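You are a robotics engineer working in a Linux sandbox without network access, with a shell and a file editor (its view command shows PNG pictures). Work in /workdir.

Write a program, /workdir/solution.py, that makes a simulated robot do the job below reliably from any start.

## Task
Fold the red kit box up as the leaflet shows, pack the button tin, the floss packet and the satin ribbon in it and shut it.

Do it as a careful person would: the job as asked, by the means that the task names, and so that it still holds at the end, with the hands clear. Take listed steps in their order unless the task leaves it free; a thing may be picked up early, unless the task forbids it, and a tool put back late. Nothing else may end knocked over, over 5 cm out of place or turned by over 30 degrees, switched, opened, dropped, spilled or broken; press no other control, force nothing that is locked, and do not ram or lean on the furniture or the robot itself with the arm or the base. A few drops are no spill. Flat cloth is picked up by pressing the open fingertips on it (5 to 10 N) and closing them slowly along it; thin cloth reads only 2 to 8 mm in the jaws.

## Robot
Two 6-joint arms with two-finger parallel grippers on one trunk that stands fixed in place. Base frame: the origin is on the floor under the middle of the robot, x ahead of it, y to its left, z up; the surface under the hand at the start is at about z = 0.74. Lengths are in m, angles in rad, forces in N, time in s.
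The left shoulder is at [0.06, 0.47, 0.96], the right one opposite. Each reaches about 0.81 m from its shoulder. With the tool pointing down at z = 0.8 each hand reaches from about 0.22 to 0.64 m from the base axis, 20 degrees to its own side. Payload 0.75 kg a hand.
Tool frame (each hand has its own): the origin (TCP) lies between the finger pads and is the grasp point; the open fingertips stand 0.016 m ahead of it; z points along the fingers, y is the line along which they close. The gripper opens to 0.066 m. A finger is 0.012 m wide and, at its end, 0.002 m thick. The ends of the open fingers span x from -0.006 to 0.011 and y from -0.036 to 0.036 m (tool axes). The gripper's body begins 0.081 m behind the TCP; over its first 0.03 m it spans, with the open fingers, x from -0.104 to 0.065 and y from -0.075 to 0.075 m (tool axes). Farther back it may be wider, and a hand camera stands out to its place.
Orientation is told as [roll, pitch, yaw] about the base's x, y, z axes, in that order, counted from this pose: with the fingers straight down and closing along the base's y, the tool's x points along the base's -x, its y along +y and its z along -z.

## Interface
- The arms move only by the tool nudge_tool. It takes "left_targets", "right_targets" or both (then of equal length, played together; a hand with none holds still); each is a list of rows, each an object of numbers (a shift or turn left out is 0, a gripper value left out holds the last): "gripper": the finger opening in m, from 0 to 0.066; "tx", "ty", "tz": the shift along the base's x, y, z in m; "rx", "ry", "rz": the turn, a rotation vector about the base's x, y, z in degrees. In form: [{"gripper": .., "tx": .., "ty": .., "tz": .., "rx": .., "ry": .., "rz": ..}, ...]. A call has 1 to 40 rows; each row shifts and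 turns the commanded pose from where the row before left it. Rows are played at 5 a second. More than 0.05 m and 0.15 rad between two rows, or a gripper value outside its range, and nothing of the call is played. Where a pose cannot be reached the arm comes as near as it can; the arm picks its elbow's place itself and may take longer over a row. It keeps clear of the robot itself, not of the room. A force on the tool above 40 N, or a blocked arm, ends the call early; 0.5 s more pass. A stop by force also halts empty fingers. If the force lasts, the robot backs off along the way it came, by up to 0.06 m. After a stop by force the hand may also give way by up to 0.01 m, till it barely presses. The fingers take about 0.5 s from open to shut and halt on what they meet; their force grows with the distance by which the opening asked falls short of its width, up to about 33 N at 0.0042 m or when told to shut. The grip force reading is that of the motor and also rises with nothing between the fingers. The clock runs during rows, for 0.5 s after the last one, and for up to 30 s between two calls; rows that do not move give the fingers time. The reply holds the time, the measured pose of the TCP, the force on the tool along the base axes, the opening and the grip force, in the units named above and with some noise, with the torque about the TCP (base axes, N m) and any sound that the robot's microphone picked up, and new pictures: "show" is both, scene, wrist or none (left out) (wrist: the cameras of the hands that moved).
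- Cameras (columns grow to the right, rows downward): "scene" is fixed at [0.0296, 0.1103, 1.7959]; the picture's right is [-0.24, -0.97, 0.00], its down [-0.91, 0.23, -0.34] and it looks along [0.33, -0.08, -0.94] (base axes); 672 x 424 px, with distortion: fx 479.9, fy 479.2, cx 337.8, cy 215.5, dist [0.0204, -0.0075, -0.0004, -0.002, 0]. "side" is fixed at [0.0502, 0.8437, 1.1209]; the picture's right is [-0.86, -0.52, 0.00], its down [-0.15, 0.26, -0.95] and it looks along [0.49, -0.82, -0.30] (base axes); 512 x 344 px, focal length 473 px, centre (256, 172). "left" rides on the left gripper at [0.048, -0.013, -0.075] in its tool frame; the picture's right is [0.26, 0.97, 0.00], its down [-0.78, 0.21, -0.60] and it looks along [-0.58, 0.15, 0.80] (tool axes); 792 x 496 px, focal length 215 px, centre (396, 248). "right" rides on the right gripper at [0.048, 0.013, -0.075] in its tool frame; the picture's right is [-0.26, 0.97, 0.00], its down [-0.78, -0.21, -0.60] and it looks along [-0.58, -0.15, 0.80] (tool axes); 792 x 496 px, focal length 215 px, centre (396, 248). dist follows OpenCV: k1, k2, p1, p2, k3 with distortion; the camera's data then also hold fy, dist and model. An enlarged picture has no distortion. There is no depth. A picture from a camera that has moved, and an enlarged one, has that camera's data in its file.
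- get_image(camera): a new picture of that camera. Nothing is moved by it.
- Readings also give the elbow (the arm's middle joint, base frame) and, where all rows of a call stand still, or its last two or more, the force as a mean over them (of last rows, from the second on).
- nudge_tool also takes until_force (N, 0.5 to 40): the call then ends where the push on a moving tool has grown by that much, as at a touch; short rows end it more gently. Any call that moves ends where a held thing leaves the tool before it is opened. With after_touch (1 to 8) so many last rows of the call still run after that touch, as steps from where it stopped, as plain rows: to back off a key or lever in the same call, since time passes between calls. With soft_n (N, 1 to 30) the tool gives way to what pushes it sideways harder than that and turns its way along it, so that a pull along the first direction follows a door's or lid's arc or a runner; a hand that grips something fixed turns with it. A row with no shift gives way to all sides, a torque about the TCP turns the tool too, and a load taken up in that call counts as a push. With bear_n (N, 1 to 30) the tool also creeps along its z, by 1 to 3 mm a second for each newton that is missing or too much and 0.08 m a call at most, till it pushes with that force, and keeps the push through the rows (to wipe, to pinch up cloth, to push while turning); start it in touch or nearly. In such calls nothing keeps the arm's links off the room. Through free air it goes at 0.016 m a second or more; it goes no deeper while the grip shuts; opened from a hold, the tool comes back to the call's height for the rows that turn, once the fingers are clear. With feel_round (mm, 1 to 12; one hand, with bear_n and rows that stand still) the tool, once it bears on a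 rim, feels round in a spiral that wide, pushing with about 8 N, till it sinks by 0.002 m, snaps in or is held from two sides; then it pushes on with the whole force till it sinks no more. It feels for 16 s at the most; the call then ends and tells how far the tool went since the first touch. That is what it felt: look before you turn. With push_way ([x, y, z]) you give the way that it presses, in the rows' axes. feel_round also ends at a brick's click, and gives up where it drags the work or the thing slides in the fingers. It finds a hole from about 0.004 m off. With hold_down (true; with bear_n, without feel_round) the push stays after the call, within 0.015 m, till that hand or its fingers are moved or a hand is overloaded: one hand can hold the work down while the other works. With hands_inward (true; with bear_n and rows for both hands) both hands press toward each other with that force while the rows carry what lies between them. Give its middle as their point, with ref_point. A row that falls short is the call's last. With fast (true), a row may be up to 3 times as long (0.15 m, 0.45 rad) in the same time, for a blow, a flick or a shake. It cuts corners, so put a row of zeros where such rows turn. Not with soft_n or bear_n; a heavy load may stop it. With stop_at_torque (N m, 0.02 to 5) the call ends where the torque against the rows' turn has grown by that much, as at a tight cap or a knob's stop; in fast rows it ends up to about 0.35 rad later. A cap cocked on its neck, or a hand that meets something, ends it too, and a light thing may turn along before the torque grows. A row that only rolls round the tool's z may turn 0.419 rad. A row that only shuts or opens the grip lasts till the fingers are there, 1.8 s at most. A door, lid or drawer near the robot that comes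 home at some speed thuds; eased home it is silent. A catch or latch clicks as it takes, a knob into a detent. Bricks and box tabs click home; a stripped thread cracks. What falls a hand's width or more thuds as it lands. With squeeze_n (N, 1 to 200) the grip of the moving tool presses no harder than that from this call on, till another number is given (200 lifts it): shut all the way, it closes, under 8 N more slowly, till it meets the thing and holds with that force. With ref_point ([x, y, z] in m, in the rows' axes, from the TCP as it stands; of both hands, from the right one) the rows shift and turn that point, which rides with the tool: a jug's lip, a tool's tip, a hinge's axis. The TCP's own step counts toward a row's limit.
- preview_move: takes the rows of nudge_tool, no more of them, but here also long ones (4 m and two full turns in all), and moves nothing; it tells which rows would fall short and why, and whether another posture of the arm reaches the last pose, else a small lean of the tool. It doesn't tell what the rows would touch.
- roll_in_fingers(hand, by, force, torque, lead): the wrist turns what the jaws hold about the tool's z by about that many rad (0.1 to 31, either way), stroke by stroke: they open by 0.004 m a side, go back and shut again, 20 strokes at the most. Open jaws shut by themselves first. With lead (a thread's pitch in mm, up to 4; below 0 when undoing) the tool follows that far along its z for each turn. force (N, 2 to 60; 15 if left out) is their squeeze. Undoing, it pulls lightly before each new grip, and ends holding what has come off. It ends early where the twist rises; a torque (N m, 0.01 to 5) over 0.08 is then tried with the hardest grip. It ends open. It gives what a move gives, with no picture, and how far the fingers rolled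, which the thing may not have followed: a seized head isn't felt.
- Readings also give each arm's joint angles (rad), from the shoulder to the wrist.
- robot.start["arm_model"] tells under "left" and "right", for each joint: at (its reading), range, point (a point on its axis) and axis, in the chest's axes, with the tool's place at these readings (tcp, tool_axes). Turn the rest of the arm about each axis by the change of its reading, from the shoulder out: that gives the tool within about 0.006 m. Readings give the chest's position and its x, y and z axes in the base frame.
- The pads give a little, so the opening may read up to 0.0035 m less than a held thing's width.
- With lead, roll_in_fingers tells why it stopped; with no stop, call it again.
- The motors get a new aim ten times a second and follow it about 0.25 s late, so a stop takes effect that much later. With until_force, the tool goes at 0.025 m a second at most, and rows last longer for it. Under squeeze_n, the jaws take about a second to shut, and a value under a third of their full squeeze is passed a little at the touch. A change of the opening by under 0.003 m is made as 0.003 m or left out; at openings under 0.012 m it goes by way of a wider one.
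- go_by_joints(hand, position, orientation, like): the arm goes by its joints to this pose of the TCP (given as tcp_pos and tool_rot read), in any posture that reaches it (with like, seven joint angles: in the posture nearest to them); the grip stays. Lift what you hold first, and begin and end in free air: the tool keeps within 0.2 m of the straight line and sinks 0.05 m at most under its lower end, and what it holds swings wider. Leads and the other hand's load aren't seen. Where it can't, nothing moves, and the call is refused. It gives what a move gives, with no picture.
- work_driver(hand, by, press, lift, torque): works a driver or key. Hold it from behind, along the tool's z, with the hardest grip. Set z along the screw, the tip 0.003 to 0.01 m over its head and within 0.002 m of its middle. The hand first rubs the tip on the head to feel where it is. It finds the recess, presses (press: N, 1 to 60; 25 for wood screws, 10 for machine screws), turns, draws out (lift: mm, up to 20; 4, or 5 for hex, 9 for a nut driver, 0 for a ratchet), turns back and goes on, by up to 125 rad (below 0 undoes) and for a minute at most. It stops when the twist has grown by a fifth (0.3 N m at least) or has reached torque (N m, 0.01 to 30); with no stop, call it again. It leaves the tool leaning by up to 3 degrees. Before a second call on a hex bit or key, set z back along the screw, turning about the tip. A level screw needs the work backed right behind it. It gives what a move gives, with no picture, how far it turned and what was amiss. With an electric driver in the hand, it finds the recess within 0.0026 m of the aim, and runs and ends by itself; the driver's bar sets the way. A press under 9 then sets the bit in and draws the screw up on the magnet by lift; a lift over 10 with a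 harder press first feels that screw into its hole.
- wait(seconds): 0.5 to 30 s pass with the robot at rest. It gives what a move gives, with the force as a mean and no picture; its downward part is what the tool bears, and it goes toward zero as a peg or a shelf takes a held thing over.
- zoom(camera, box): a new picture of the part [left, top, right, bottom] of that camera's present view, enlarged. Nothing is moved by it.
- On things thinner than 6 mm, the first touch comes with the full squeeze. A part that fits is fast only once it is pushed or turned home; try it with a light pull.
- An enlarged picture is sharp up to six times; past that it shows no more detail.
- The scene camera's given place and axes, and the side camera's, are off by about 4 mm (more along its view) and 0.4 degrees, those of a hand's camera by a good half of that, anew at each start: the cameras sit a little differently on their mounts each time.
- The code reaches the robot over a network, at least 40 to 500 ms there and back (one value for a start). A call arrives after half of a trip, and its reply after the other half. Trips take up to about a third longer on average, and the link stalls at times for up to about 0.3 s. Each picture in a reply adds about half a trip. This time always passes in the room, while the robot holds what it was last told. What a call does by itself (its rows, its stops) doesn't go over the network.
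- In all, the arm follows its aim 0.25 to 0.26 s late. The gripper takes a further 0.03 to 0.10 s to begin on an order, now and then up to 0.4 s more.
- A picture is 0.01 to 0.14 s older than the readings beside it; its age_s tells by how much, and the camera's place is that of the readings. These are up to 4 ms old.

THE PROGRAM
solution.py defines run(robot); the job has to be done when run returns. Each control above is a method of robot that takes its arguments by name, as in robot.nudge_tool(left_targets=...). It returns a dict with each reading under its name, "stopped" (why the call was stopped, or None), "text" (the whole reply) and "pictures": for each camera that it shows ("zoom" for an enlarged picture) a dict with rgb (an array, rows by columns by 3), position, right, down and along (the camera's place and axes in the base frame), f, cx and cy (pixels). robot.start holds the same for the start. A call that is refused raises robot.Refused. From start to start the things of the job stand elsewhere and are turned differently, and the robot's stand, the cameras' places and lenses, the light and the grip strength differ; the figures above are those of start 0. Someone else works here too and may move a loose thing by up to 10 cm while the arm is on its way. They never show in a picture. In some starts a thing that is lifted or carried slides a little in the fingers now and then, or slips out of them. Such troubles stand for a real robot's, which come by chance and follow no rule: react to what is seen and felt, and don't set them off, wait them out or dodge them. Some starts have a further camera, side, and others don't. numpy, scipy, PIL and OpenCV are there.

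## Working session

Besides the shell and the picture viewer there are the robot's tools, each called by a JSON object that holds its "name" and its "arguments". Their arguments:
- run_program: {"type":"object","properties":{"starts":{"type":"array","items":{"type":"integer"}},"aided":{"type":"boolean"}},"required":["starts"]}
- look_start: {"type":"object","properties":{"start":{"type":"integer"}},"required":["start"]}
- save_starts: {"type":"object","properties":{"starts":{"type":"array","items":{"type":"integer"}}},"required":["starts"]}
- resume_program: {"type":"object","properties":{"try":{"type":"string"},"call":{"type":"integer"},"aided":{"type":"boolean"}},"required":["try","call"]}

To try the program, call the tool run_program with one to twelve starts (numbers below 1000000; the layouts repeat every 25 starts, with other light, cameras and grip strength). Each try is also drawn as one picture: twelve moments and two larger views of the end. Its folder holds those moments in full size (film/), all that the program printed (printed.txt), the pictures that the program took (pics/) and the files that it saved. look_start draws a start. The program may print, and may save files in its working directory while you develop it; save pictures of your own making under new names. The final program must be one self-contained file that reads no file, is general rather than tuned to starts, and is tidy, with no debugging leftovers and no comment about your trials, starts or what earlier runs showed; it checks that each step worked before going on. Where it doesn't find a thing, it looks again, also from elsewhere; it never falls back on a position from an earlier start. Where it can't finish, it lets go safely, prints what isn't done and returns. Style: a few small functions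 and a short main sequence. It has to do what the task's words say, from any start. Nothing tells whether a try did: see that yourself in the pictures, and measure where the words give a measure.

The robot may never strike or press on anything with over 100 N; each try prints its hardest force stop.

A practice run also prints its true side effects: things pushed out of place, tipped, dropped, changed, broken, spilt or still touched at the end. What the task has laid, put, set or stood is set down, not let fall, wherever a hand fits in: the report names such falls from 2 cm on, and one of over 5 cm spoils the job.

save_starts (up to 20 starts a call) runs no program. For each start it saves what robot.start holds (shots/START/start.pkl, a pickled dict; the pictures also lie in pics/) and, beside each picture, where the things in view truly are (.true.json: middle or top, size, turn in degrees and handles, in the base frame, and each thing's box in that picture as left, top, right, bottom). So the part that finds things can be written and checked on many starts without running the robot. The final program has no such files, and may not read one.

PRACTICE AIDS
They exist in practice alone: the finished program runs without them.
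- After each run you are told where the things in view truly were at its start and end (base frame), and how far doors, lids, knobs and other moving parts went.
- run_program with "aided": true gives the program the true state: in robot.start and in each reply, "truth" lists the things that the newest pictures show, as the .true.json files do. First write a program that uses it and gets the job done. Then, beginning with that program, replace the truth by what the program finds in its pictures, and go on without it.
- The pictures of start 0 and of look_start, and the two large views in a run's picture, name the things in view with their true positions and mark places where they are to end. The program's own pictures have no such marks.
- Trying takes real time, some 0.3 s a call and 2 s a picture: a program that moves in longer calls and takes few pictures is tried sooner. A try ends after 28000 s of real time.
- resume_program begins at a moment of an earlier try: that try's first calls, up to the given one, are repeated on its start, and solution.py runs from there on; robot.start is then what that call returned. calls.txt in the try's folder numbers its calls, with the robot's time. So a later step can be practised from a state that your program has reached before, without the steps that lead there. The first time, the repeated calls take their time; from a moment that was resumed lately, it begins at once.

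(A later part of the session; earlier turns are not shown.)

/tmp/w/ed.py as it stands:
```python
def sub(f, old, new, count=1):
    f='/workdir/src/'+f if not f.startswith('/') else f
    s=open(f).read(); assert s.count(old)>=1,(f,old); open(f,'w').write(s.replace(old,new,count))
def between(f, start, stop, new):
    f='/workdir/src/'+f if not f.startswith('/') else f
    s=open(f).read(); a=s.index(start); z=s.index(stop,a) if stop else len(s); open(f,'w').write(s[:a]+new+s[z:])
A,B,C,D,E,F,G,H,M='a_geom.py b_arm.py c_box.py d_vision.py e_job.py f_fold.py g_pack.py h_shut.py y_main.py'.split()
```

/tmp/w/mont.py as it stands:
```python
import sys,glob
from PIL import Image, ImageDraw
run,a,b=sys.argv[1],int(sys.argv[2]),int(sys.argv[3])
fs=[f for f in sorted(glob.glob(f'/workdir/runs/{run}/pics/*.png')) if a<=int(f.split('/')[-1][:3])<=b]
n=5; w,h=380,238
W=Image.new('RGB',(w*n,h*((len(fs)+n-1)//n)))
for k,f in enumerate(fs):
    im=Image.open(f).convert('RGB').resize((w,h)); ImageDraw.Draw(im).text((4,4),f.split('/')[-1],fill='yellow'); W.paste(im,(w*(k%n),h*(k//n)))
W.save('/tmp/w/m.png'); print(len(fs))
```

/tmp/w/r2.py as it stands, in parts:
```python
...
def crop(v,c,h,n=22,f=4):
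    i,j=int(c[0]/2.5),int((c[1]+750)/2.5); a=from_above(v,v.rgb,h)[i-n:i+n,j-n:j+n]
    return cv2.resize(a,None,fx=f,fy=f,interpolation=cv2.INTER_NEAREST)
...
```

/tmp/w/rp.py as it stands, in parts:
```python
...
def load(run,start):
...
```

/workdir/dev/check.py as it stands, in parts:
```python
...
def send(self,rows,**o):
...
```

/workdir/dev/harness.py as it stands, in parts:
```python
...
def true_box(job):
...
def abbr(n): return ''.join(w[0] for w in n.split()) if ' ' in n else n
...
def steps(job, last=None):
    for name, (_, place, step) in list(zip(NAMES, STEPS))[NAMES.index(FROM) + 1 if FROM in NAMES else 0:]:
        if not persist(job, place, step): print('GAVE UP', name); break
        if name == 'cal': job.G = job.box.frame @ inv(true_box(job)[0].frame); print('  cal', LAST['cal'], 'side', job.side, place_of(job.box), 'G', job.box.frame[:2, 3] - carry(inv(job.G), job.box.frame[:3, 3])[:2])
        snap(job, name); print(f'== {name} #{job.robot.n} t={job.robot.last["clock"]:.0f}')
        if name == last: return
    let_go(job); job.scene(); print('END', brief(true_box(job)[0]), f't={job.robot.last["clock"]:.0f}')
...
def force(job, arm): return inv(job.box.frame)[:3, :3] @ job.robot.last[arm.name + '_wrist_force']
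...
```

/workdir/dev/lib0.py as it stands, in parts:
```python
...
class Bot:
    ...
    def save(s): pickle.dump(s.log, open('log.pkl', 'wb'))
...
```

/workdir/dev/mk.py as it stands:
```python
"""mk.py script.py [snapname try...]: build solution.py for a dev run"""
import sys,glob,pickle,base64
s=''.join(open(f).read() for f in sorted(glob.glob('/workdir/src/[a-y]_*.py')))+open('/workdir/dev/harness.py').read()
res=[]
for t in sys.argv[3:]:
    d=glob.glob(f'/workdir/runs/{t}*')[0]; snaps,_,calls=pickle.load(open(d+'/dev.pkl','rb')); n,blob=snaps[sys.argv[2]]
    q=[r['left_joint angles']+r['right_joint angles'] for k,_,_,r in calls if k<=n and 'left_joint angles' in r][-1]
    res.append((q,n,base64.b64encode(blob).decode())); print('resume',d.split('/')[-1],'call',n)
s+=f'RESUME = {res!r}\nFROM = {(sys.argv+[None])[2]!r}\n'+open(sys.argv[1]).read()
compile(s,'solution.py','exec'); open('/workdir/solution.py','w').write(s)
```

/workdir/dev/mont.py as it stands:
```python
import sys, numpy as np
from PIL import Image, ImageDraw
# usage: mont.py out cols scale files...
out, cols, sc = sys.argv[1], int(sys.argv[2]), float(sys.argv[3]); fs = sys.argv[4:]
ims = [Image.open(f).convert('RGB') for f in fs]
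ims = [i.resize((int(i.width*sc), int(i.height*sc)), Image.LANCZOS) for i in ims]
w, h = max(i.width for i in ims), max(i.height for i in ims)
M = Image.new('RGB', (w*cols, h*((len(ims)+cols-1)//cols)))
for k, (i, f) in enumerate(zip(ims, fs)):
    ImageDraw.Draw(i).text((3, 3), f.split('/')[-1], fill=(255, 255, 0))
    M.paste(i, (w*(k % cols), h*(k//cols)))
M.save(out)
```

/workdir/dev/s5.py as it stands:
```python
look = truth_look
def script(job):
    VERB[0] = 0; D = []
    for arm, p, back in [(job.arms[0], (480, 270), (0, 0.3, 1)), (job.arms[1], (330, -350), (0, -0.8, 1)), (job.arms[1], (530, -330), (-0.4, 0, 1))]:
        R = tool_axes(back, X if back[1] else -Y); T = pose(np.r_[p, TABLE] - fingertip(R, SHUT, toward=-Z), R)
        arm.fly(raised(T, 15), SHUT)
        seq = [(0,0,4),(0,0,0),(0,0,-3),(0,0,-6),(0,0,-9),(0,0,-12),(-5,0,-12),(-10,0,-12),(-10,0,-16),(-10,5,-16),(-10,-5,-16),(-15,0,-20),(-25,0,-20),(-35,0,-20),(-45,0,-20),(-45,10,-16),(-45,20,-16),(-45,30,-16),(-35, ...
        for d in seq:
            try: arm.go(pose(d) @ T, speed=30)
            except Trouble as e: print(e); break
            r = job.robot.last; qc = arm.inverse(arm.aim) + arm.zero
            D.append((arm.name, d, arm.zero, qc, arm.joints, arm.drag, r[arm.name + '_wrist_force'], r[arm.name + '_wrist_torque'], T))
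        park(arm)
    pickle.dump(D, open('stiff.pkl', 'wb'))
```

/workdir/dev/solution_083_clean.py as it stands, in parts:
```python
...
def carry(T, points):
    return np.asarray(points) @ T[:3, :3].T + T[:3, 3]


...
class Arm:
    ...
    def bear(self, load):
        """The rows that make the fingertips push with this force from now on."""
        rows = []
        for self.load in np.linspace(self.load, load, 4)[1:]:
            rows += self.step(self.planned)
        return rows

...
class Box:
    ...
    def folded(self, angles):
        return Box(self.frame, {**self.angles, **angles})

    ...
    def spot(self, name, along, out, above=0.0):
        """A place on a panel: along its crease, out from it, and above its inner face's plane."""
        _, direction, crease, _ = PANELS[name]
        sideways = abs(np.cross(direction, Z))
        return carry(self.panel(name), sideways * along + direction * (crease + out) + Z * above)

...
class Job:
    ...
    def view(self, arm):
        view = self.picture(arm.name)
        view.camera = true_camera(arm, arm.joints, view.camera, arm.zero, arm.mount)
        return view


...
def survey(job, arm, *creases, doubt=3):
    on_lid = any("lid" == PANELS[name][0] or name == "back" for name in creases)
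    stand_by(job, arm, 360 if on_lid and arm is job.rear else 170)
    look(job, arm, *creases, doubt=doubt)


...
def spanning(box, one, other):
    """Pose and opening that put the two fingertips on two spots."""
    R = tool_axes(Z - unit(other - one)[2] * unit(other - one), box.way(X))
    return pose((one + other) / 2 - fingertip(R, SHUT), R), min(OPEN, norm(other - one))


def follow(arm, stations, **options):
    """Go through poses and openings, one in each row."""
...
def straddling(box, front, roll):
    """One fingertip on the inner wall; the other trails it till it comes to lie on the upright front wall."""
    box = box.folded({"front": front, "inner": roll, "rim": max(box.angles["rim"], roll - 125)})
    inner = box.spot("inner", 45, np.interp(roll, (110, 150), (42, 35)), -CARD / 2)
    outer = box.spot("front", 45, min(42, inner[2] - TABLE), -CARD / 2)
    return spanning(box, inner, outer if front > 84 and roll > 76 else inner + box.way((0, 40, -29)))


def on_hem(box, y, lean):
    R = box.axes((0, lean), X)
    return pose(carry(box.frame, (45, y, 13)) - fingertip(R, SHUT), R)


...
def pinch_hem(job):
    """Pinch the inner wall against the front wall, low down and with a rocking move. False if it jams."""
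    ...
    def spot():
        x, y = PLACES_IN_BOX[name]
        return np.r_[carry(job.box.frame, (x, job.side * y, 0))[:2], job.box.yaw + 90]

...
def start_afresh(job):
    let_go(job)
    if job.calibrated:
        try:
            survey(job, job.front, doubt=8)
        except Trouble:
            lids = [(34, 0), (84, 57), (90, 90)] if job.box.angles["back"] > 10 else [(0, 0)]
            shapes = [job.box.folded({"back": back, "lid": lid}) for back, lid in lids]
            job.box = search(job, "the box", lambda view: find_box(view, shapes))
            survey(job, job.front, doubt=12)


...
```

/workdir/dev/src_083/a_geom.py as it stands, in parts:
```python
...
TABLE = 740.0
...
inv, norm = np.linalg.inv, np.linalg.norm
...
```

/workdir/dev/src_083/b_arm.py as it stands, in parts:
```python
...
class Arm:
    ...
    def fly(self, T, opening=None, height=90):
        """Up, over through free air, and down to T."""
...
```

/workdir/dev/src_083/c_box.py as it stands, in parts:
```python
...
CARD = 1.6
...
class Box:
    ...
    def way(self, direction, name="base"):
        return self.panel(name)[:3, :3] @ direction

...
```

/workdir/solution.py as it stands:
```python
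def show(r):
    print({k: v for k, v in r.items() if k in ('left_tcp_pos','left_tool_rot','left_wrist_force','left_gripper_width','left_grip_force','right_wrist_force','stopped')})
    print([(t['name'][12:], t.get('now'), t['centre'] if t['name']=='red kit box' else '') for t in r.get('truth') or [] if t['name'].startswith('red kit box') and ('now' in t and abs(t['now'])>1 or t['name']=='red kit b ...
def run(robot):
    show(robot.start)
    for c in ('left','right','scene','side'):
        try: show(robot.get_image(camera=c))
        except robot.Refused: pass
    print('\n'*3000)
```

```bash
cd /workdir/runs; grep -v '^$' 084_start182/printed.txt | cut -c1-600; ls 084_start182/pics | tail; python3 ../dev/mont.py /tmp/w/a.png 2 0.95 $(ls 084_start182/pics/*.png | tail -4)
```

```text
{'stopped': None, 'left_tcp_pos': [0.4538, 0.0639, 0.8104], 'left_tool_rot': [0.021, 0.04, 0.033], 'left_wrist_force': [-11.9, 12.0, 22.6], 'left_gripper_width': 0.021, 'left_grip_force': 13.1, 'right_wrist_force': [-1.4, -6.8, 25.3]}
[('', None, [0.402, -0.016, 0.741]), ('left front ear', 95.6, ''), ('wall top', 47.3, ''), ('inner wall', 58.8, ''), ('front wall', 90.8, ''), ('left side', 85.8, ''), ('right back ear', -15.3, ''), ('right side', 87.6, ''), ('right front ear', 101.6, '')]
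{'stopped': None}
[('', None, [0.402, -0.016, 0.741]), ('left front ear', 95.6, ''), ('wall top', 47.3, ''), ('inner wall', 58.9, ''), ('front wall', 90.8, ''), ('left side', 85.8, ''), ('right back ear', -15.3, ''), ('right side', 87.6, ''), ('right front ear', 101.6, '')]
{'stopped': None}
[('', None, [0.402, -0.016, 0.741]), ('left front ear', 95.6, ''), ('wall top', 47.3, ''), ('inner wall', 59.0, ''), ('front wall', 90.8, ''), ('left side', 85.8, ''), ('right back ear', -15.3, ''), ('right side', 87.7, ''), ('right front ear', 101.5, '')]
{'stopped': None}
[('', None, [0.402, -0.016, 0.741]), ('left front ear', 95.5, ''), ('wall top', 47.3, ''), ('inner wall', 59.1, ''), ('front wall', 90.8, ''), ('left side', 85.8, ''), ('right back ear', -15.3, ''), ('right side', 87.7, ''), ('right front ear', 101.5, '')]
{'stopped': None}
[('', None, [0.402, -0.016, 0.741]), ('wall top', 47.3, ''), ('inner wall', 59.1, ''), ('front wall', 90.8, ''), ('left side', 85.8, ''), ('right back ear', -15.3, ''), ('right side', 87.7, '')]
216_left.json
216_left.png
217_right.json
217_right.png
218_scene.json
218_scene.png
219_side.json
219_side.png
```

View /tmp/w/a.png

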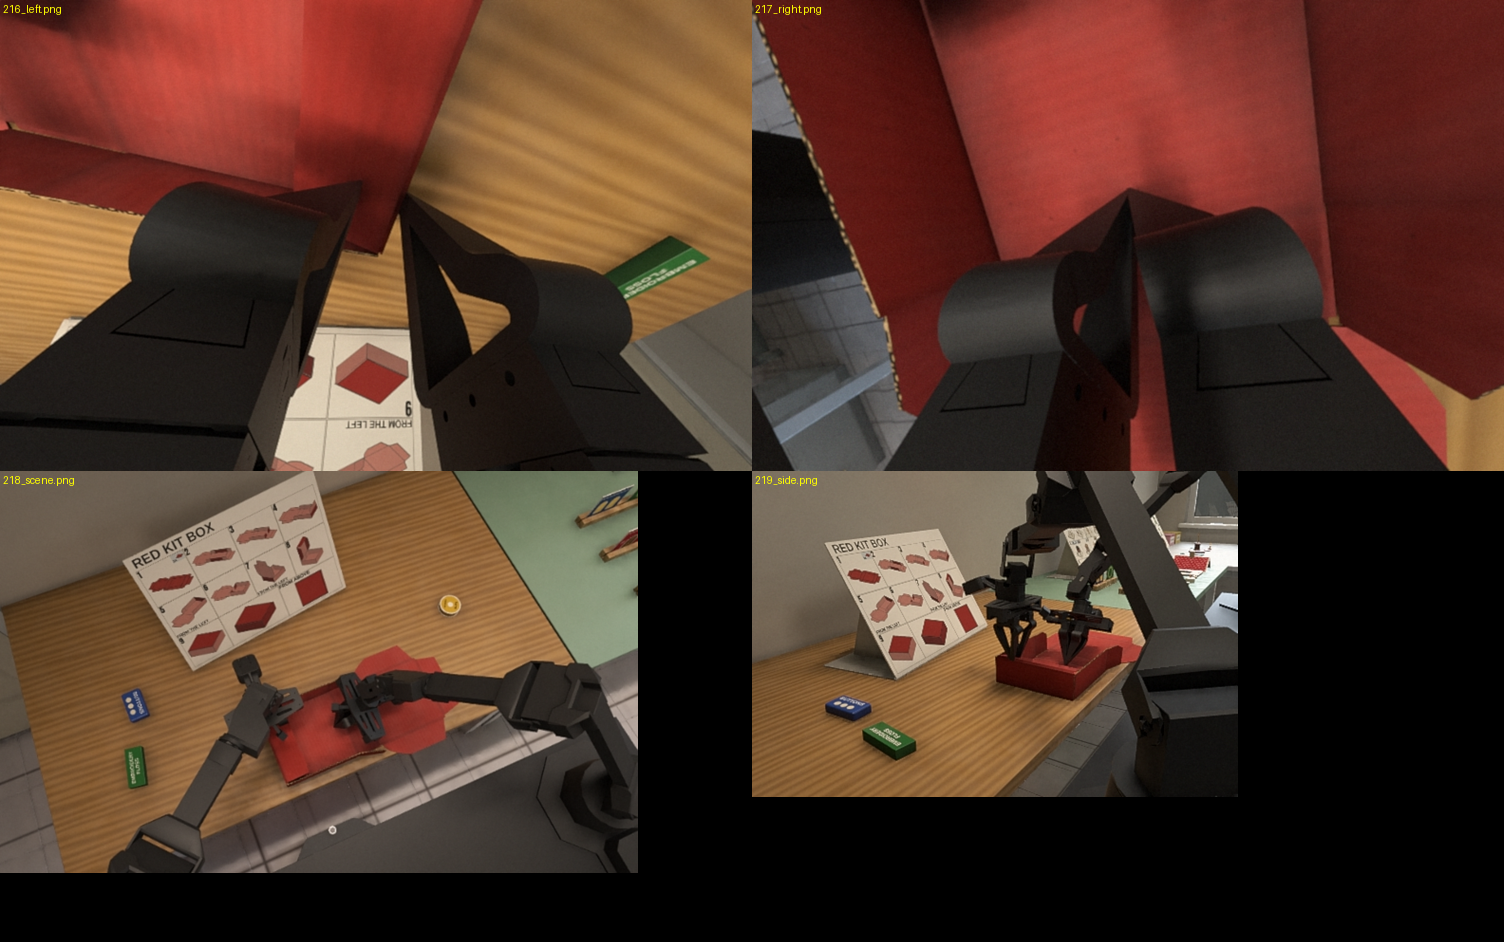

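```bash
cd /workdir; sed -n '/^def crease_hem/,/^def stand_side/p;/^def fold_front_ears/,/^def stand_side/p' dev/src_079/f_fold.py; sed -n '/^def straddling/,/^def pinch_hem/p;/^def lock_front_wall/,/^def hold_by_rim/p' dev/src_079/f_fold.py; python3 - <<'E'
import glob,pickle
for d in sorted(glob.glob('/workdir/runs/0[5-8]*')):
    try: snaps,looks,calls=pickle.load(open(d+'/dev.pkl','rb'))
    except Exception as e: continue
    L=[l for l in looks if ('inner' in l['creases'] or 'front' in l['creases'])]
    if not L: continue
    out=[]; z=0
    for l in L:
        a=l['true'][1]
        if a['inner']<5: z+=1; continue
        if a['inner']>170: out.append('L'); continue
        out.append(f"{a['front']:.0f}/{a['rim']:.0f}/{a['inner']-a['rim']:.0f}")
    a=[l['true'][1] for l in L if l['true'][1]['inner']<170]
    if a: print(d[14:].replace('_start',':'),z,*out,f"s{a[-1]['far side']:.0f},{a[-1]['near side']:.0f}",end=' | ')
E
```

```text
def fold_front_ears(job):
    hold(job, job.rear, -110)
    for end in ENDS:
        fold_front_ear(job, end)


def crease_inner_wall(job):
    """Bend the inner wall back over the front wall while the other hand holds that down."""
    arm, R = job.front, job.box.axes((0, 38), X)

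    def at(angle, out=32):
        return touching(job.box.folded({"inner": angle}), "inner", 20, out, R, SHUT)

    def push(top):
        set_ajar(job, arm, "inner", 0, 50, job.box.axes((22, 17), X))
        first = max(job.box.angles["inner"] - 30, 3)
        job.fly(arm, at(first, 62), SHUT)
        arm.go(*map(at, np.linspace(first, min(top, 148), 16), np.linspace(42, 32, 16)))
        return map(at, np.linspace(min(top, 148), 50, 10))

    hold(job, job.rear, 95, job.box.way(5 * Y), lean=33)
    crease(job, arm, "inner", 72, push)


def on_front_wall(box, angle, out=42, along=0):
    return touching(box.folded({"front": angle}), "front", along, out, box.axes((0, 35), X), OPEN, box.way(Y))


def raise_front_wall(job, angle):
    first = np.clip(job.box.angles["front"] - 30, 3, 18)
    job.fly(job.front, on_front_wall(job.box, first, 80), OPEN)
    job.front.go(*(on_front_wall(job.box, a) for a in np.linspace(first, angle, 12)))


def stand_side(job, end):
def straddling(box, roll):
    """One fingertip on the upright front wall and the other on the inner wall."""
    box = box.folded({"front": 85, "inner": roll, "rim": max(box.angles["rim"], roll - 125)})
    inner = box.spot("inner", 45, np.interp(roll, (110, 150), (42, 35)), -CARD / 2)
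    return spanning(box, inner, box.spot("front", 45, min(42, inner[2] - TABLE), -CARD / 2))


def on_hem(box, y, lean):
    R = box.axes((0, lean), X)
    return pose(carry(box.frame, (45, y, 13)) - fingertip(R, SHUT), R)


@contextmanager
def despite_slip(holder):
    """The card may spring off a fingertip as it snaps in. That halts both arms, so hold the box down again."""
    load = holder.load
    try:
        yield
    except Slip:
        holder.send(holder.bear(load))


def roll_over(job):
    """Roll the inner wall over the ears."""
    arm = job.front
    raise_front_wall(job, 80)
    arm.go(on_front_wall(job.box, 85, along=45))
    stations = [straddling(job.box, a) for a in np.linspace(min(job.box.angles["inner"] - 12, 76), 172, 24)]
    while stations:
        with despite_slip(job.rear):
            return follow(arm, stations, squeeze_n=15)
        del stations[:2 + np.argmin([norm(rotation_between(T, arm.goal)) for T, _ in stations])]


def pinch_hem(job):
def lock_front_wall(job):
    """Swing the front wall up, roll it over the ears and lock its two tabs, which click, in the base."""
    for attempt in range(5):
        hold(job, job.rear, -60, job.box.way(5 * Y))
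        for end in ENDS:
            stand_side(job, end)
        roll_over(job)
        pinched = pinch_hem(job)
        if pinched:
            seat_tabs(job)
        job.front.grip(OPEN)
        if (sum(arm.clicks for arm in job.arms) >= 2 or pinched and attempt >= 2) and front_stands(job):
            return
        survey(job, job.front, "front", "inner")
    raise Trouble("the front wall doesn't lock")


def hold_by_rim(job):
050:0 6 0/10/7 0/58/15 0/58/15 45/53/14 L L s76,79 | 051:0 2 0/-0/6 0/7/9 0/12/64 0/12/64 21/11/62 48/11/61 L s77,78 | 051:6 13 0/6/9 0/8/68 0/8/68 15/8/68 45/8/68 L s76,79 | 051:8 2 0/6/10 0/9/67 0/9/67 21/8/65 48/8/64 L s76,78 | 052:0 4 0/10/5 0/57/16 0/57/16 21/55/16 51/49/15 L s77,80 | 052:1 2 0/12/5 0/61/11 0/61/11 20/61/11 48/54/10 L s77,78 | 052:10 4 0/8/10 0/11/64 0/11/64 22/11/63 47/10/61 L s76,78 | 052:11 5 0/10/3 0/61/14 0/61/14 20/59/13 47/54/13 L s77,79 | 052:2 6 0/-0/7 0/1/73 0/1/73 20/2/73 48/1/72 L s77,79 | 052:3 5 0/12/6 0/67/9 0/66/9 18/65/9 50/56/8 L s77,80 | 052:5 3 0/-0/6 0/4/71 0/4/71 18/4/71 46/4/70 L s77,78 | 052:6 5 0/7/10 0/13/66 0/13/66 18/12/63 45/12/62 L s76,79 | 053:0 1 s0,0 | 053:1 1 s0,0 | 053:10 1 s0,0 | 054:0 1 s0,0 | 054:1 1 s0,0 | 054:11 1 s0,0 | 055:10 3 0/12/9 0/61/12 0/61/12 20/61/12 48/54/11 L s77,78 | 055:11 2 0/14/7 0/65/9 0/65/9 19/65/8 48/57/8 L s77,79 | 055:2 4 0/8/8 0/12/62 0/12/62 21/12/62 47/12/60 L s76,79 | 055:28 5 0/15/10 0/63/11 0/63/11 20/62/11 48/55/10 L s76,79 | 055:4 5 0/14/8 0/63/10 0/63/10 19/63/10 48/55/9 L s77,79 | 055:8 5 0/-0/12 0/1/74 0/1/74 20/2/74 46/1/74 L s77,78 | 055:9 5 0/14/7 0/65/9 0/65/9 19/65/9 46/58/9 L s77,78 | 056:25 7 0/-0/15 0/1/74 0/1/74 20/2/74 48/1/71 L s76,78 | 056:26 8 0/15/8 0/62/9 0/62/10 20/62/10 45/57/9 L s77,78 | 056:27 2 0/10/6 0/59/16 0/59/16 22/56/15 48/51/14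 L s77,79 | 056:29 5 0/11/6 0/61/12 0/61/12 20/60/12 49/53/11 L s77,79 | 056:30 5 0/16/7 0/67/9 0/66/9 19/64/8 46/59/8 L s78,79 | 056:31 5 0/13/9 0/63/11 0/63/11 20/63/11 50/54/10 L s77,78 | 056:32 2 0/15/7 0/65/9 0/65/9 20/64/9 49/56/8 L s76,79 | 056:34 2 0/11/6 0/64/11 0/64/11 19/63/11 48/55/10 L s76,79 | 056:7 5 0/16/6 0/68/8 0/68/8 18/67/8 48/59/7 L s77,79 | 057:27 8 1/4/2 3/5/24 4/6/24 3/5/24 4/5/23 3/5/24 4/5/23 4/5/24 4/5/24 4/5/25 5/5/25 4/6/24 3/5/25 4/6/24 3/5/25 4/5/25 4/6/25 4/5/26 4/6/24 4/5/26 5/5/26 3/6/26 4/5/26 4/6/26 3/6/26 3/6/27 4/6/27 4/6/27 0/6/27 0/6/27 0/7/70 5/7/70 21/7/68 46/6/66 L s75,79 | 057:29 5 0/14/7 0/65/9 0/65/9 45/59/8 L s76,79 | 057:31 5 0/-0/11 0/1/74 0/1/74 20/2/74 46/1/73 L s76,78 | 057:33 5 0/-0/12 0/1/73 0/1/73 21/1/71 46/1/70 L s75,78 | 057:35 3 0/-0/15 0/1/72 0/1/72 19/1/73 46/1/73 L s78,79 | 057:36 8 0/12/7 0/66/9 0/66/9 17/64/9 44/61/9 44/24/63 L s83,86 | 057:50 5 0/14/10 0/63/12 0/63/12 19/62/11 50/54/10 L s78,79 | 057:57 5 0/16/7 0/66/8 0/66/8 46/59/7 L s77,78 | 057:59 5 0/13/10 0/61/12 0/61/12 20/61/12 49/53/11 L s77,78 | 058:27 2 0/18/6 0/65/8 0/65/8 20/65/8 48/57/7 L s76,79 | 058:51 5 0/13/8 0/59/10 0/59/10 19/60/10 48/53/9 51/58/9 L s83,87 | 058:52 2 0/16/8 0/63/9 0/63/9 20/63/9 49/55/8 L s76,79 | 058:53 5 0/14/8 0/66/10 0/66/10 47/58/9 L s77,79 | 058:54 5 0/17/9 0/63/10 0/63/10 46/57/9 L s77,78 | 058:55 5 0/-0/14 0/1/75 0/1/75 19/1/75 48/1/73 L s77,80 | 058:56 2 -0/16/7 -0/66/8 0/66/8 19/65/8 46/58/8 L s76,79 | 058:58 5 -0/14/8 0/66/10 0/66/10 19/64/9 49/57/8 L s77,80 | 058:60 5 0/16/8 0/64/10 0/64/10 46/57/9 L s76,78 | 058:61 2 0/15/7 0/65/8 0/65/8 47/58/7 L s76,78 | 060:16 5 0/16/7 0/65/8 0/65/8 46/59/8 L s77,79 | 060:19 5 0/15/7 0/65/9 0/65/9 20/64/8 50/56/8 L s77,79 | 060:21 2 0/16/6 0/66/8 0/66/8 20/66/8 50/57/7 L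 s77,79 | 064:16 3 0/15/6 0/68/8 0/68/8 19/67/7 49/58/7 L s78,79 | 064:37 5 0/15/9 0/62/11 0/62/10 46/57/10 L s76,79 | 064:38 2 0/17/6 -0/66/7 0/66/7 46/59/7 L s77,78 | 064:39 5 0/16/7 0/64/8 0/64/8 20/64/8 48/57/8 L s78,79 | 064:40 5 0/8/17 0/12/64 0/12/64 21/11/63 48/11/61 L s77,78 | 064:42 3 0/-0/10 0/1/72 0/1/72 18/2/73 47/1/71 L s76,78 | 064:43 8 0/17/6 0/65/8 0/64/8 20/64/7 48/57/7 L s77,78 | 064:44 5 0/-0/14 0/1/74 0/1/74 19/2/74 47/1/73 L s77,78 | 064:45 5 0/15/9 0/63/10 0/63/10 20/62/10 48/55/9 L s76,78 | 064:46 2 0/-0/10 0/1/74 0/1/74 18/2/75 47/1/73 L s77,79 | 064:75 5 0/17/9 0/63/10 0/63/10 20/63/10 48/55/9 L s77,79 | 064:77 2 0/-0/10 0/1/74 0/1/74 20/2/75 46/1/74 L s78,79 | 067:70 5 0/-0/11 0/1/74 0/1/74 19/2/74 47/1/72 L s77,78 | 067:71 6 0/15/7 0/64/9 0/64/9 20/64/9 48/56/8 L s76,80 | 067:76 5 0/-0/12 0/1/72 0/1/72 19/2/72 46/1/72 L s77,78 | 067:78 3 0/18/4 0/72/5 0/72/5 17/68/4 48/62/4 L s77,80 | 067:79 5 0/14/9 0/64/11 0/64/11 19/64/11 49/55/10 L s78,80 | 067:80 2 0/17/7 0/66/8 0/66/8 19/64/8 49/57/7 L s77,79 | 067:81 5 0/15/9 0/64/11 0/64/11 19/63/10 49/55/10 L s76,79 | 067:82 5 0/15/8 0/63/10 0/63/10 20/63/10 50/55/9 L s78,79 | 067:83 5 0/-0/10 0/1/71 0/1/71 18/1/72 45/1/72 L s78,78 | 067:84 8 0/12/14 0/58/16 0/58/16 19/57/16 47/51/15 L s76,79 | 067:85 2 0/15/7 0/64/9 0/64/9 45/58/8 L s76,78 | 067:86 4 0/-0/11 0/1/75 0/1/75 19/2/75 46/1/73 L s76,79 | 069:1 2 0/-0/14 0/1/72 0/1/72 18/1/72 47/1/72 L s78,78 | 069:11 4 0/13/5 0/67/8 0/67/8 19/65/8 50/56/7 L s77,80 | 069:21 5 0/16/6 0/67/8 0/67/8 19/66/7 49/58/7 L s77,79 | 069:24 5 0/13/11 0/62/13 0/62/13 19/61/13 48/54/12 L s77,79 | 069:3 5 0/16/7 0/66/9 0/66/9 47/59/8 L s76,80 | 069:5 5 0/-0/16 0/1/75 0/1/75 19/1/74 46/1/73 L s76,79 | 069:7 3 0/18/0 0/71/1 0/71/1 47/64/1 L s76,79 | 069:9 2 0/14/10 0/62/12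 0/62/12 20/62/11 48/55/11 L s77,79 | 070:1 2 0/16/7 0/63/8 0/63/9 22/63/8 48/56/8 L s78,78 | 070:22 2 0/17/6 0/62/8 0/62/8 22/63/7 48/55/7 L s77,77 | 070:24 5 0/14/10 0/63/12 0/63/12 19/62/12 48/55/11 L s77,79 | 070:5 5 0/-0/13 0/1/76 0/1/76 17/1/76 47/1/74 L s76,78 | 070:7 3 0/17/3 0/70/5 0/70/5 46/62/4 L s76,79 | 070:9 5 0/16/8 0/65/10 0/65/10 20/64/10 47/57/9 L s77,79 | 081:0 2 0/17/8 41/18/9 L s76,79 | 081:24 2 0/-0/11 49/1/14 L s76,79 | 081:9 4 0/10/7 46/12/8 L s77,79 | 081:91 2 0/16/6 42/17/7 L s78,79 | 082:21 2 0/-0/12 49/1/14 L s77,79 | 082:3 4 0/13/5 46/14/7 L s76,80 | 082:5 5 0/14/10 42/15/11 51/19/61 L s83,87 | 082:9 5 0/14/8 42/15/9 51/32/58 L s84,88 | 
```

```bash
cd /workdir; sed -n '/^def crease_range/,/^def find_box/p' src/d_vision.py; grep -n "^def " src/d_vision.py; python3 - <<'E'
import glob,pickle,numpy as np
for d in sorted(glob.glob('/workdir/runs/08[12]*'))+sorted(glob.glob('/workdir/runs/0(69|70)*'))+sorted(glob.glob('/workdir/runs/069*'))+sorted(glob.glob('/workdir/runs/067*')):
    snaps,looks,calls=pickle.load(open(d+'/dev.pkl','rb'))
    if 'front' not in snaps or 'lock' not in snaps: continue
    out=[]
    for n,name,kw,r in calls:
        if snaps['front'][0]<n<snaps['lock'][0] and kw.get('squeeze_n')==15:
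            h='left' if 'left_targets' in kw else 'right'
            out.append(f"[n{len(kw[h+'_targets'])} z{1000*r[h+'_tcp_pos'][2]-756:.0f} Fz{r[h+'_wrist_force'][2]:.0f} w{1000*r[h+'_gripper_width']:.0f}{' STOP' if r['stopped'] else ''}]")
    print(d[14:],*out)
E
```

```text
def crease_range(name):
    low = -60 if "ear" in name.split() else 0
    return low, {"inner": 184, "front": 97, "back": 97, "lid": 97}.get(name, 116)


def scan(view, box, creases):
    """Try these creases at all angles. Two shapes can look alike, so keep the best one and its best rival."""
    trials = product(*(range(*crease_range(name), 4 * len(creases)) for name in creases))
    ranked = sorted(trials, key=lambda angles: -likeness(view, box.folded(dict(zip(creases, angles)))))
    rivals = [angles for angles in ranked if norm(np.subtract(angles, ranked[0])) > 14]
    return [box.folded(dict(zip(creases, angles))) for angles in ranked[:1] + rivals[:1]]


def refine(view, box, doubt, creases):
    """Fit the box's place, so far good to `doubt` mm, these creases, and those that still stand loose."""
    loose = [name for name in PANELS if ("side" in name or "ear" in name or name in ("front", "inner"))
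             and box.angles["inner"] < 170 and max(box.angles[name], box.angles[PANELS[name][0]]) > 35]
    names = sorted({*creases, *loose})

    def model(x):
        return view.camera, shifted(box, x).folded({name: box.angles[name] + a for name, a in zip(names, x[3:])})

    sigma = [doubt, doubt, doubt / 3] + [8 if name in (*creases, "inner") else 3 for name in names]
    reaches = [reach for reach in (30, 20, 12, 8, 5, 3, 3) if reach <= max(8, 3 * doubt)]
    return model(fit_edges(view, model, sigma, reaches)[0])[1]


# The table as seen from above: rows run along x and columns along y.
MAP_STEP = 2.5
MAP_X, MAP_Y = np.arange(0, 900, MAP_STEP), np.arange(-750, 750, MAP_STEP)
MAP = np.stack(np.meshgrid(MAP_X, MAP_Y, indexing="ij"), -1)
ON_TABLE = (abs(MAP[..., 1]) < 660) & (MAP[..., 0] > 170)


def level(places, height):
    return np.insert(places, 2, TABLE + height, axis=-1)


def from_above(view, image, height=0.0):
    """A picture laid on a level plane; zero where it shows nothing, or only at a grazing angle."""
    points = level(MAP, height)
    pixels, rays = view.project(points), points - view.camera[:3, 3]
    laid = sample(image, pixels)
    laid[~view.shows(pixels) | (rays @ view.camera[:3, 2] < 20) | (norm(rays, axis=-1) > -2.2 * rays[..., 2])] = 0
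    return laid


def find_box(view, shapes):
38:def sample(image, pixels):
42:def outline_samples(spacing=3.0):
55:def blank_map():
68:def first_hit(frames, eye, points):
80:def panel_frames(box):
84:def placed(frames, points, which=slice(None)):
89:def visible_edges(view, camera, box):
108:def edge_offsets(view, pixels, normals, on_card, reach):
127:def fit_edges(view, model, sigma, reaches=(40, 28, 18, 12, 8, 5, 3, 3)):
155:def fit_camera(view, box):
167:def shifted(box, x):
172:def agreement(view, box):
182:def likeness(view, box):
193:def crease_range(name):
198:def scan(view, box, creases):
206:def refine(view, box, doubt, creases):
227:def level(places, height):
231:def from_above(view, image, height=0.0):
240:def find_box(view, shapes):
262:def bare_table(view):
268:def far_obstacles(view):
276:def mean_under(image, mask):
280:def ring_mean(image, inner=9, outer=19):
285:def ring_spread(image, *radii):
289:def peak(score, least):
293:def oblong(name, yaw, margin):
298:def find_oblong(view, name, height, colour):
316:def find_spool(view, height, expected):
328:def find_white_disc(view, height):
338:def find_item(view, name, expected=0 * Z, height=ITEM_HEIGHT):
081_start0 [n40 z46 Fz4 w35] [n11 z29 Fz8 w12]
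081_start24 [n40 z47 Fz5 w37] [n11 z38 Fz10 w25]
081_start9 [n40 z46 Fz3 w35] [n11 z38 Fz11 w18]
081_start91 [n40 z47 Fz4 w35] [n11 z33 Fz8 w14]
082_start21 [n40 z48 Fz6 w36] [n11 z37 Fz12 w23]
082_start3 [n40 z44 Fz4 w35] [n11 z31 Fz7 w13]
082_start5 [n40 z52 Fz9 w38] [n11 z34 Fz11 w16] [n37 z52 Fz26 w16]
082_start9 [n40 z46 Fz4 w35] [n11 z30 Fz6 w11] [n34 z52 Fz24 w15]
069_start1 [n30 z42 Fz13 w22]
069_start11 [n31 z29 Fz8 w14]
069_start21 [n31 z30 Fz8 w14]
069_start24 [n31 z32 Fz10 w13]
069_start3 [n31 z31 Fz6 w13]
069_start5 [n30 z39 Fz12 w24]
069_start7 [n31 z34 Fz8 w14]
069_start9 [n31 z32 Fz8 w13]
067_start70 [n30 z38 Fz11 w18]
067_start71 [n31 z31 Fz8 w13]
067_start76 [n30 z42 Fz13 w25]
067_start78 [n27 z34 Fz6 w54]
067_start79 [n31 z31 Fz7 w13]
067_start80 [n31 z31 Fz9 w13]
067_start81 [n31 z30 Fz9 w13]
067_start82 [n31 z35 Fz10 w13]
067_start83 [n30 z37 Fz11 w21]
067_start84 [n31 z30 Fz7 w14]
067_start85 [n31 z31 Fz6 w14]
067_start86 [n29 z34 Fz10 w20]
```

{"name": "resume_program", "arguments": {"try": "083_start182", "call": 174, "aided": true}}

```text
start 182: the program ran to its end; ended at 484 s after 4 calls; force stops 0; side effects: kit box is still touched; kit box front is still touched; kit box inner is still touched; picture: runs/085_start182/film.png
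truly, at the start (base frame, m): red kit box middle [0.459, 0.079, 0.741], turned -176.0 degrees; button tin middle [0.623, 0.314, 0.749], turned -178.0 degrees; red kit box inside top [0.459, 0.078, 0.742], turned -176.0 degrees; floss packet middle [0.489, 0.352, 0.749], turned -9.0 degrees; satin ribbon middle [0.565, -0.452, 0.749], turned 145.0 degrees; red kit box right front ear middle [0.344, 0.182, 0.741], turned to -0.0 degrees (shut 90.0, open 0.0); red kit box wall top middle [0.448, 0.218, 0.741], turned to -0.0 degrees (shut 90.0, open 0.0); red kit box inner wall middle [0.446, 0.246, 0.741], turned to -0.0 degrees (shut 90.0, open 0.0); red kit box front wall middle [0.45, 0.19, 0.741], turned to -0.0 degrees (shut 90.0, open 0.0); red kit box right back ear middle [0.361, -0.038, 0.741], turned to 0.0 degrees (shut 90.0, open 0.0); red kit box right side middle [0.352, 0.071, 0.741], turned to -0.0 degrees (shut 90.0, open 0.0); red kit box right lid wing middle [0.378, -0.149, 0.741], turned to 0.0 degrees (shut 90.0, open 0.0); red kit box back wall middle [0.467, -0.031, 0.741], turned to -0.0 degrees (shut 90.0, open 0.0); red kit box lid middle [0.475, -0.138, 0.741], turned to 0.0 degrees (shut 90.0, open 0.0); red kit box left front ear middle [0.556, 0.199, 0.741], turned to -0.0 degrees (shut 90.0, open 0.0); red kit box left side middle [0.565, 0.088, 0.741], turned to -0.0 degrees (shut 90.0, open 0.0)
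truly, at the end (base frame, m): red kit box middle [0.402, -0.016, 0.741], turned -180.0 degrees; button tin middle [0.623, 0.314, 0.749], turned -178.0 degrees; red kit box inside top [0.402, -0.017, 0.742], turned -180.0 degrees; floss packet middle [0.489, 0.352, 0.749], turned -9.0 degrees; satin ribbon middle [0.565, -0.452, 0.749], turned 145.0 degrees; red kit box back wall middle [0.403, -0.126, 0.741], turned to 0.0 degrees (shut 90.0, open 0.0); red kit box inner wall middle [0.402, 0.039, 0.792], turned to 38.3 degrees (shut 90.0, open 0.0); red kit box wall top middle [0.402, 0.066, 0.794], turned to 57.8 degrees (shut 90.0, open 0.0); red kit box front wall middle [0.402, 0.069, 0.767], turned to 90.7 degrees (shut 90.0, open 0.0); red kit box left side middle [0.485, -0.015, 0.767], turned to 85.8 degrees (shut 90.0, open 0.0); red kit box left back ear middle [0.486, -0.125, 0.767], turned to -0.6 degrees (shut 90.0, open 0.0); red kit box right back ear middle [0.313, -0.125, 0.766], turned to -15.3 degrees (shut 90.0, open 0.0); red kit box right side middle [0.32, -0.016, 0.767], turned to 87.5 degrees (shut 90.0, open 0.0); red kit box lid middle [0.403, -0.233, 0.741], turned to -0.0 degrees (shut 90.0, open 0.0); red kit box right lid wing middle [0.305, -0.238, 0.741], turned to 0.1 degrees (shut 90.0, open 0.0); red kit box left lid wing middle [0.501, -0.237, 0.741], turned to 0.1 degrees (shut 90.0, open 0.0)
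truly, parts that move: red kit box right front ear turns from 90 (shut) to 0 (open) degrees: -0 at the start, -33.2 to 135.1 on the way, 101.5 at the end; red kit box wall top turns from 90 (shut) to 0 (open) degrees: -0 at the start, -0 to 57.8 on the way, 57.8 at the end; red kit box inner wall turns from 90 (shut) to 0 (open) degrees: -0 at the start, -0.2 to 38.3 on the way, 38.3 at the end; red kit box front wall turns from 90 (shut) to 0 (open) degrees: -0 at the start, -0 to 90.8 on the way, 90.7 at the end; red kit box right back ear turns from 90 (shut) to 0 (open) degrees: 0 at the start, -33.2 to 0 on the way, -15.3 at the end; red kit box right side turns from 90 (shut) to 0 (open) degrees: -0 at the start, -0 to 151.2 on the way, 87.5 at the end; red kit box right lid wing turns from 90 (shut) to 0 (open) degrees: 0 at the start, 0 to 0.1 on the way, 0.1 at the end; red kit box back wall turns from 90 (shut) to 0 (open) degrees: -0 at the start, -0.1 to -0 on the way, 0 at the end
```

```bash
cd /workdir/runs; grep -v '^$' 085_start182/printed.txt | cut -c1-600 | head -2; python3 - <<'E'
import glob
from PIL import Image
M=Image.new('RGB',(1500,1000))
for k,d in enumerate(('085_start182','084_start182')):
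    f=sorted(glob.glob(d+'/pics/*_left.png'))[-1]; M.paste(Image.open(f).convert('RGB').crop((246,80,546,280)).resize((750,500),Image.LANCZOS).point(lambda v:255*(v/255)**0.6),(750*k,0))
    f=sorted(glob.glob(d+'/pics/*_side.png'))[-1]; M.paste(Image.open(f).convert('RGB').crop((235,150,385,250)).resize((750,500),Image.LANCZOS).point(lambda v:255*(v/255)**0.6),(750*k,500))
M.save('/tmp/w/a.png')
E
```

```text
{'stopped': None, 'left_tcp_pos': [0.4537, 0.0569, 0.8111], 'left_tool_rot': [-0.014, 0.051, 0.035], 'left_wrist_force': [-11.0, 11.9, 8.9], 'left_gripper_width': 0.0363, 'left_grip_force': 2.2, 'right_wrist_force': [-0.9, -6.1, 25.5]}
[('', None, [0.402, -0.016, 0.741]), ('left front ear', 95.1, ''), ('inner wall', 38.3, ''), ('wall top', 57.8, ''), ('front wall', 90.8, ''), ('left side', 85.8, ''), ('right back ear', -15.3, ''), ('right side', 87.6, ''), ('right front ear', 101.8, '')]
```

View /tmp/w/a.png

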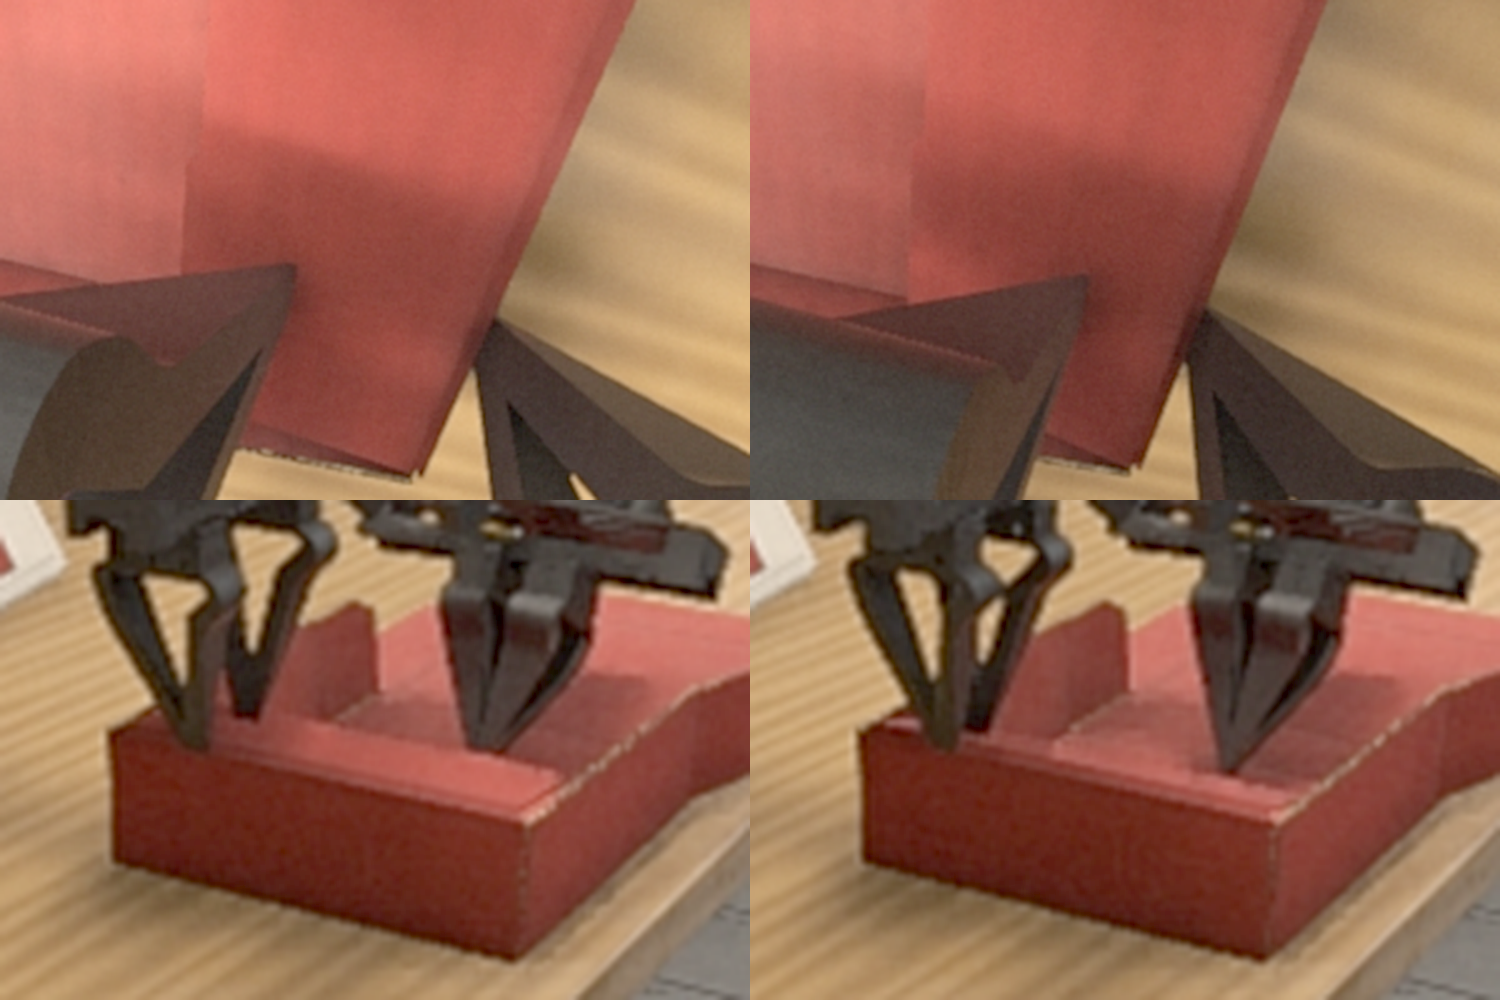

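```bash
cd /workdir; python3 - <<'E'
exec(open('/tmp/w/ed.py').read())
between(F,'def straddling(','def on_hem(','''def straddling(box, roll, short, spread):
    """One fingertip on the upright front wall and the other on the inner wall; or short of there and less spread."""
    box = box.folded({"front": 85, "inner": roll, "rim": max(0, roll - 125)})
    inner = box.spot("inner", 45, np.interp(roll, (110, 150), (42, 35)), -CARD / 2)
    outer = box.spot("front", 45, min(42, inner[2] - TABLE), -CARD / 2)
    lower = outer + box.way((0, short, -min(14, 0.35 * short)))
    return spanning(box, lower + max(spread, 0.01) * (inner - outer), lower)


''')
between(F,'@contextmanager\ndef despite_slip','def pinch_hem(','''@contextmanager
def despite_slip(holder):
    """The card may spring off a fingertip as it snaps in. That halts both arms, so hold the box down again."""
    load = holder.load
    with suppress(Slip):
        yield
    for attempt in range(5):
        if not holder.load.any():
            with suppress(Slip):
                holder.send(holder.bear(load))


def roll_over(job):
    """Push the front wall upright, spread the fingers over its top and roll it in. False if an ear props it."""
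    arm, moments = job.front, [(60, 75, 0), (60, 14, 0), (60, 14, 1), (60, 0, 1), (172, 0, 1)]
    stations = [straddling(job.box, *moment) for leg in zip(moments, moments[1:], (9, 10, 3, 26))
                for moment in np.linspace(*leg)]
    job.fly(arm, *stations[0])
    job.box.angles.update(front=50, inner=80)
    while stations:
        with despite_slip(job.rear):
            follow(arm, stations, squeeze_n=15)
        del stations[:2 + np.argmin([norm(carry(T - arm.goal, -50 * Z)) for T, _ in stations])]
    return carry(arm.tool, 16 * Z)[2] < TABLE + 47


''')
sub(F,'''        roll_over(job)
        pinched = pinch_hem(job)
''','''        pinched = roll_over(job) and pinch_hem(job)
''')
sub(M,'''        try:
            survey(job, job.front, doubt=8)
''','''        loose = ("front", "inner") if 6 < job.box.angles["inner"] < 170 else ()
        try:
            survey(job, job.front, *loose, doubt=8)
''')
sub(M,'survey(job, job.front, doubt=12)','survey(job, job.front, *loose, doubt=12)')
E
(for a in "1 0 0" "-1 14 14" "1 14 -14" "-1 -14 14"; do set -- $a; python3 dev/check.py $1 /tmp/w/s5.py $2 $3 > "/tmp/w/chk_$1_$2_$3.txt" 2>&1 & done; wait); grep -H "FAIL\|Error" /tmp/w/chk_*_*_*.txt; sed -n '/== lock the front/,/== turn the far back/p' /tmp/w/chk_1_0_0.txt
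```

```text
== lock the front wall
let_up<press<hold<lock_front_wall      L n 8 q2<0.67 q4 0.8 q5 0.54..0.57 q6 1.7 | table 38 |
fly<fly<press<hold                     L n10 q2<0.64 q4 0.7 q5 0.56..0.75 q6 1.9 | table 53 |
press<hold<lock_front_wall             L n 7 q2<0.67 q4 0.8 q5 0.54..0.55 q6 1.7 | table 38 |
fly<fly<stand_side<lock_front_wall     F n14 q2<1.01 q4 0.6 q5 0.66..1.20 q6 2.3 | hand 50 | body inner 10 fing far side 18
stand_side<lock_front_wall             F n12 q2<1.01 q4 0.3 q5 0.96..1.03 q6 2.3 | hand 46 | body inner 10 fing far side 1
fly<fly<stand_side<lock_front_wall     F n14 q2<1.01 q4 0.3 q5 0.69..1.19 q6 2.4 | hand 42 | body inner 10 fing near side 18
stand_side<lock_front_wall             F n12 q2<0.73 q4 0.3 q5 0.69..0.75 q6 2.4 | hand 43 | body inner 10 fing near side 1
fly<fly<roll_over<lock_front_wall      F n30 q2<0.70 q4 1.4 q5 0.69..0.87 q6 2.4 | table 30 hand 56 | body inner 10 fing inner 15
follow<roll_over<lock_front_wall       F n51 q2<1.00 q4 1.4 q5 0.68..1.30 q6 0.9 | table 30 hand 46 | body inner 25 fing inner 0
pinch_hem<lock_front_wall              F n 5 q2<1.05 q4 0.0 q5 1.31..1.32 q6 0.9 | hand 38 | body inner 23 fing far front ear 0
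pinch_hem<lock_front_wall              F n17 q2<1.01 q4 0.2 q5 0.93..1.25 q6 0.8 | hand 42 | body inner 11 fing inner 0
let_up<seat_tabs<lock_front_wall       L n 8 q2<0.67 q4 0.8 q5 0.54..0.57 q6 1.7 | table 38 hand 52 |
go<seat_tabs<lock_front_wall           L n 6 q2<0.61 q4 0.7 q5 0.57..0.66 q6 1.7 | hand 56 |
fly<fly<seat_tabs<lock_front_wall      L n37 q2<0.43 q4 0.7 q5 0.58..0.74 q6 1.7 |  |
seat_tabs<lock_front_wall              L n18 q2<0.88 q4 0.7 q5 0.59..1.04 q6 0.1 | hand 33 slab 53 | fing inner 1
seat_tabs<lock_front_wall              L n21 q2<0.87 q4 0.7 q5 0.58..1.04 q6 0.1 | hand 33 slab 53 | fing inner 1
fly<fly<stand_by<survey                F n21 q2<0.97 q4 0.6 q5 0.60..1.34 q6 1.7 |  | fing far side 14
== turn the far back ear in
```

```bash
cd /workdir; cat > dev/jam.py <<'E'
_roll_over, _follow = roll_over, follow; N = [0]; CUT = [None]
def follow(arm, stations, **o):
    if CUT[0]: del stations[CUT[0]:]; CUT[0] = None
    _follow(arm, stations, **o)
def roll_over(job):
    N[0] += 1; forced = N[0] == 1 and job.side < 0
    if forced: CUT[0] = 33
    ok = _roll_over(job); a = job.front; job.view(a); t = true_box(job)[0].angles
    print(f"  roll{'(cut)' if forced else ''} ok={ok} z{carry(a.tool, 16 * Z)[2] - TABLE:.0f} Fz{force(job, a)[2]:.0f} w{a.opening:.0f}", *(f'{abbr(n)}={t[n]:.0f}' for n in ('front', 'rim', 'inner', 'far side', 'near side', 'far front ear', 'near front ear')))
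    return ok and not forced
def script(job): steps(job, 'lock')
E
python3 dev/mk.py dev/jam.py
```

```text
(no output)
```

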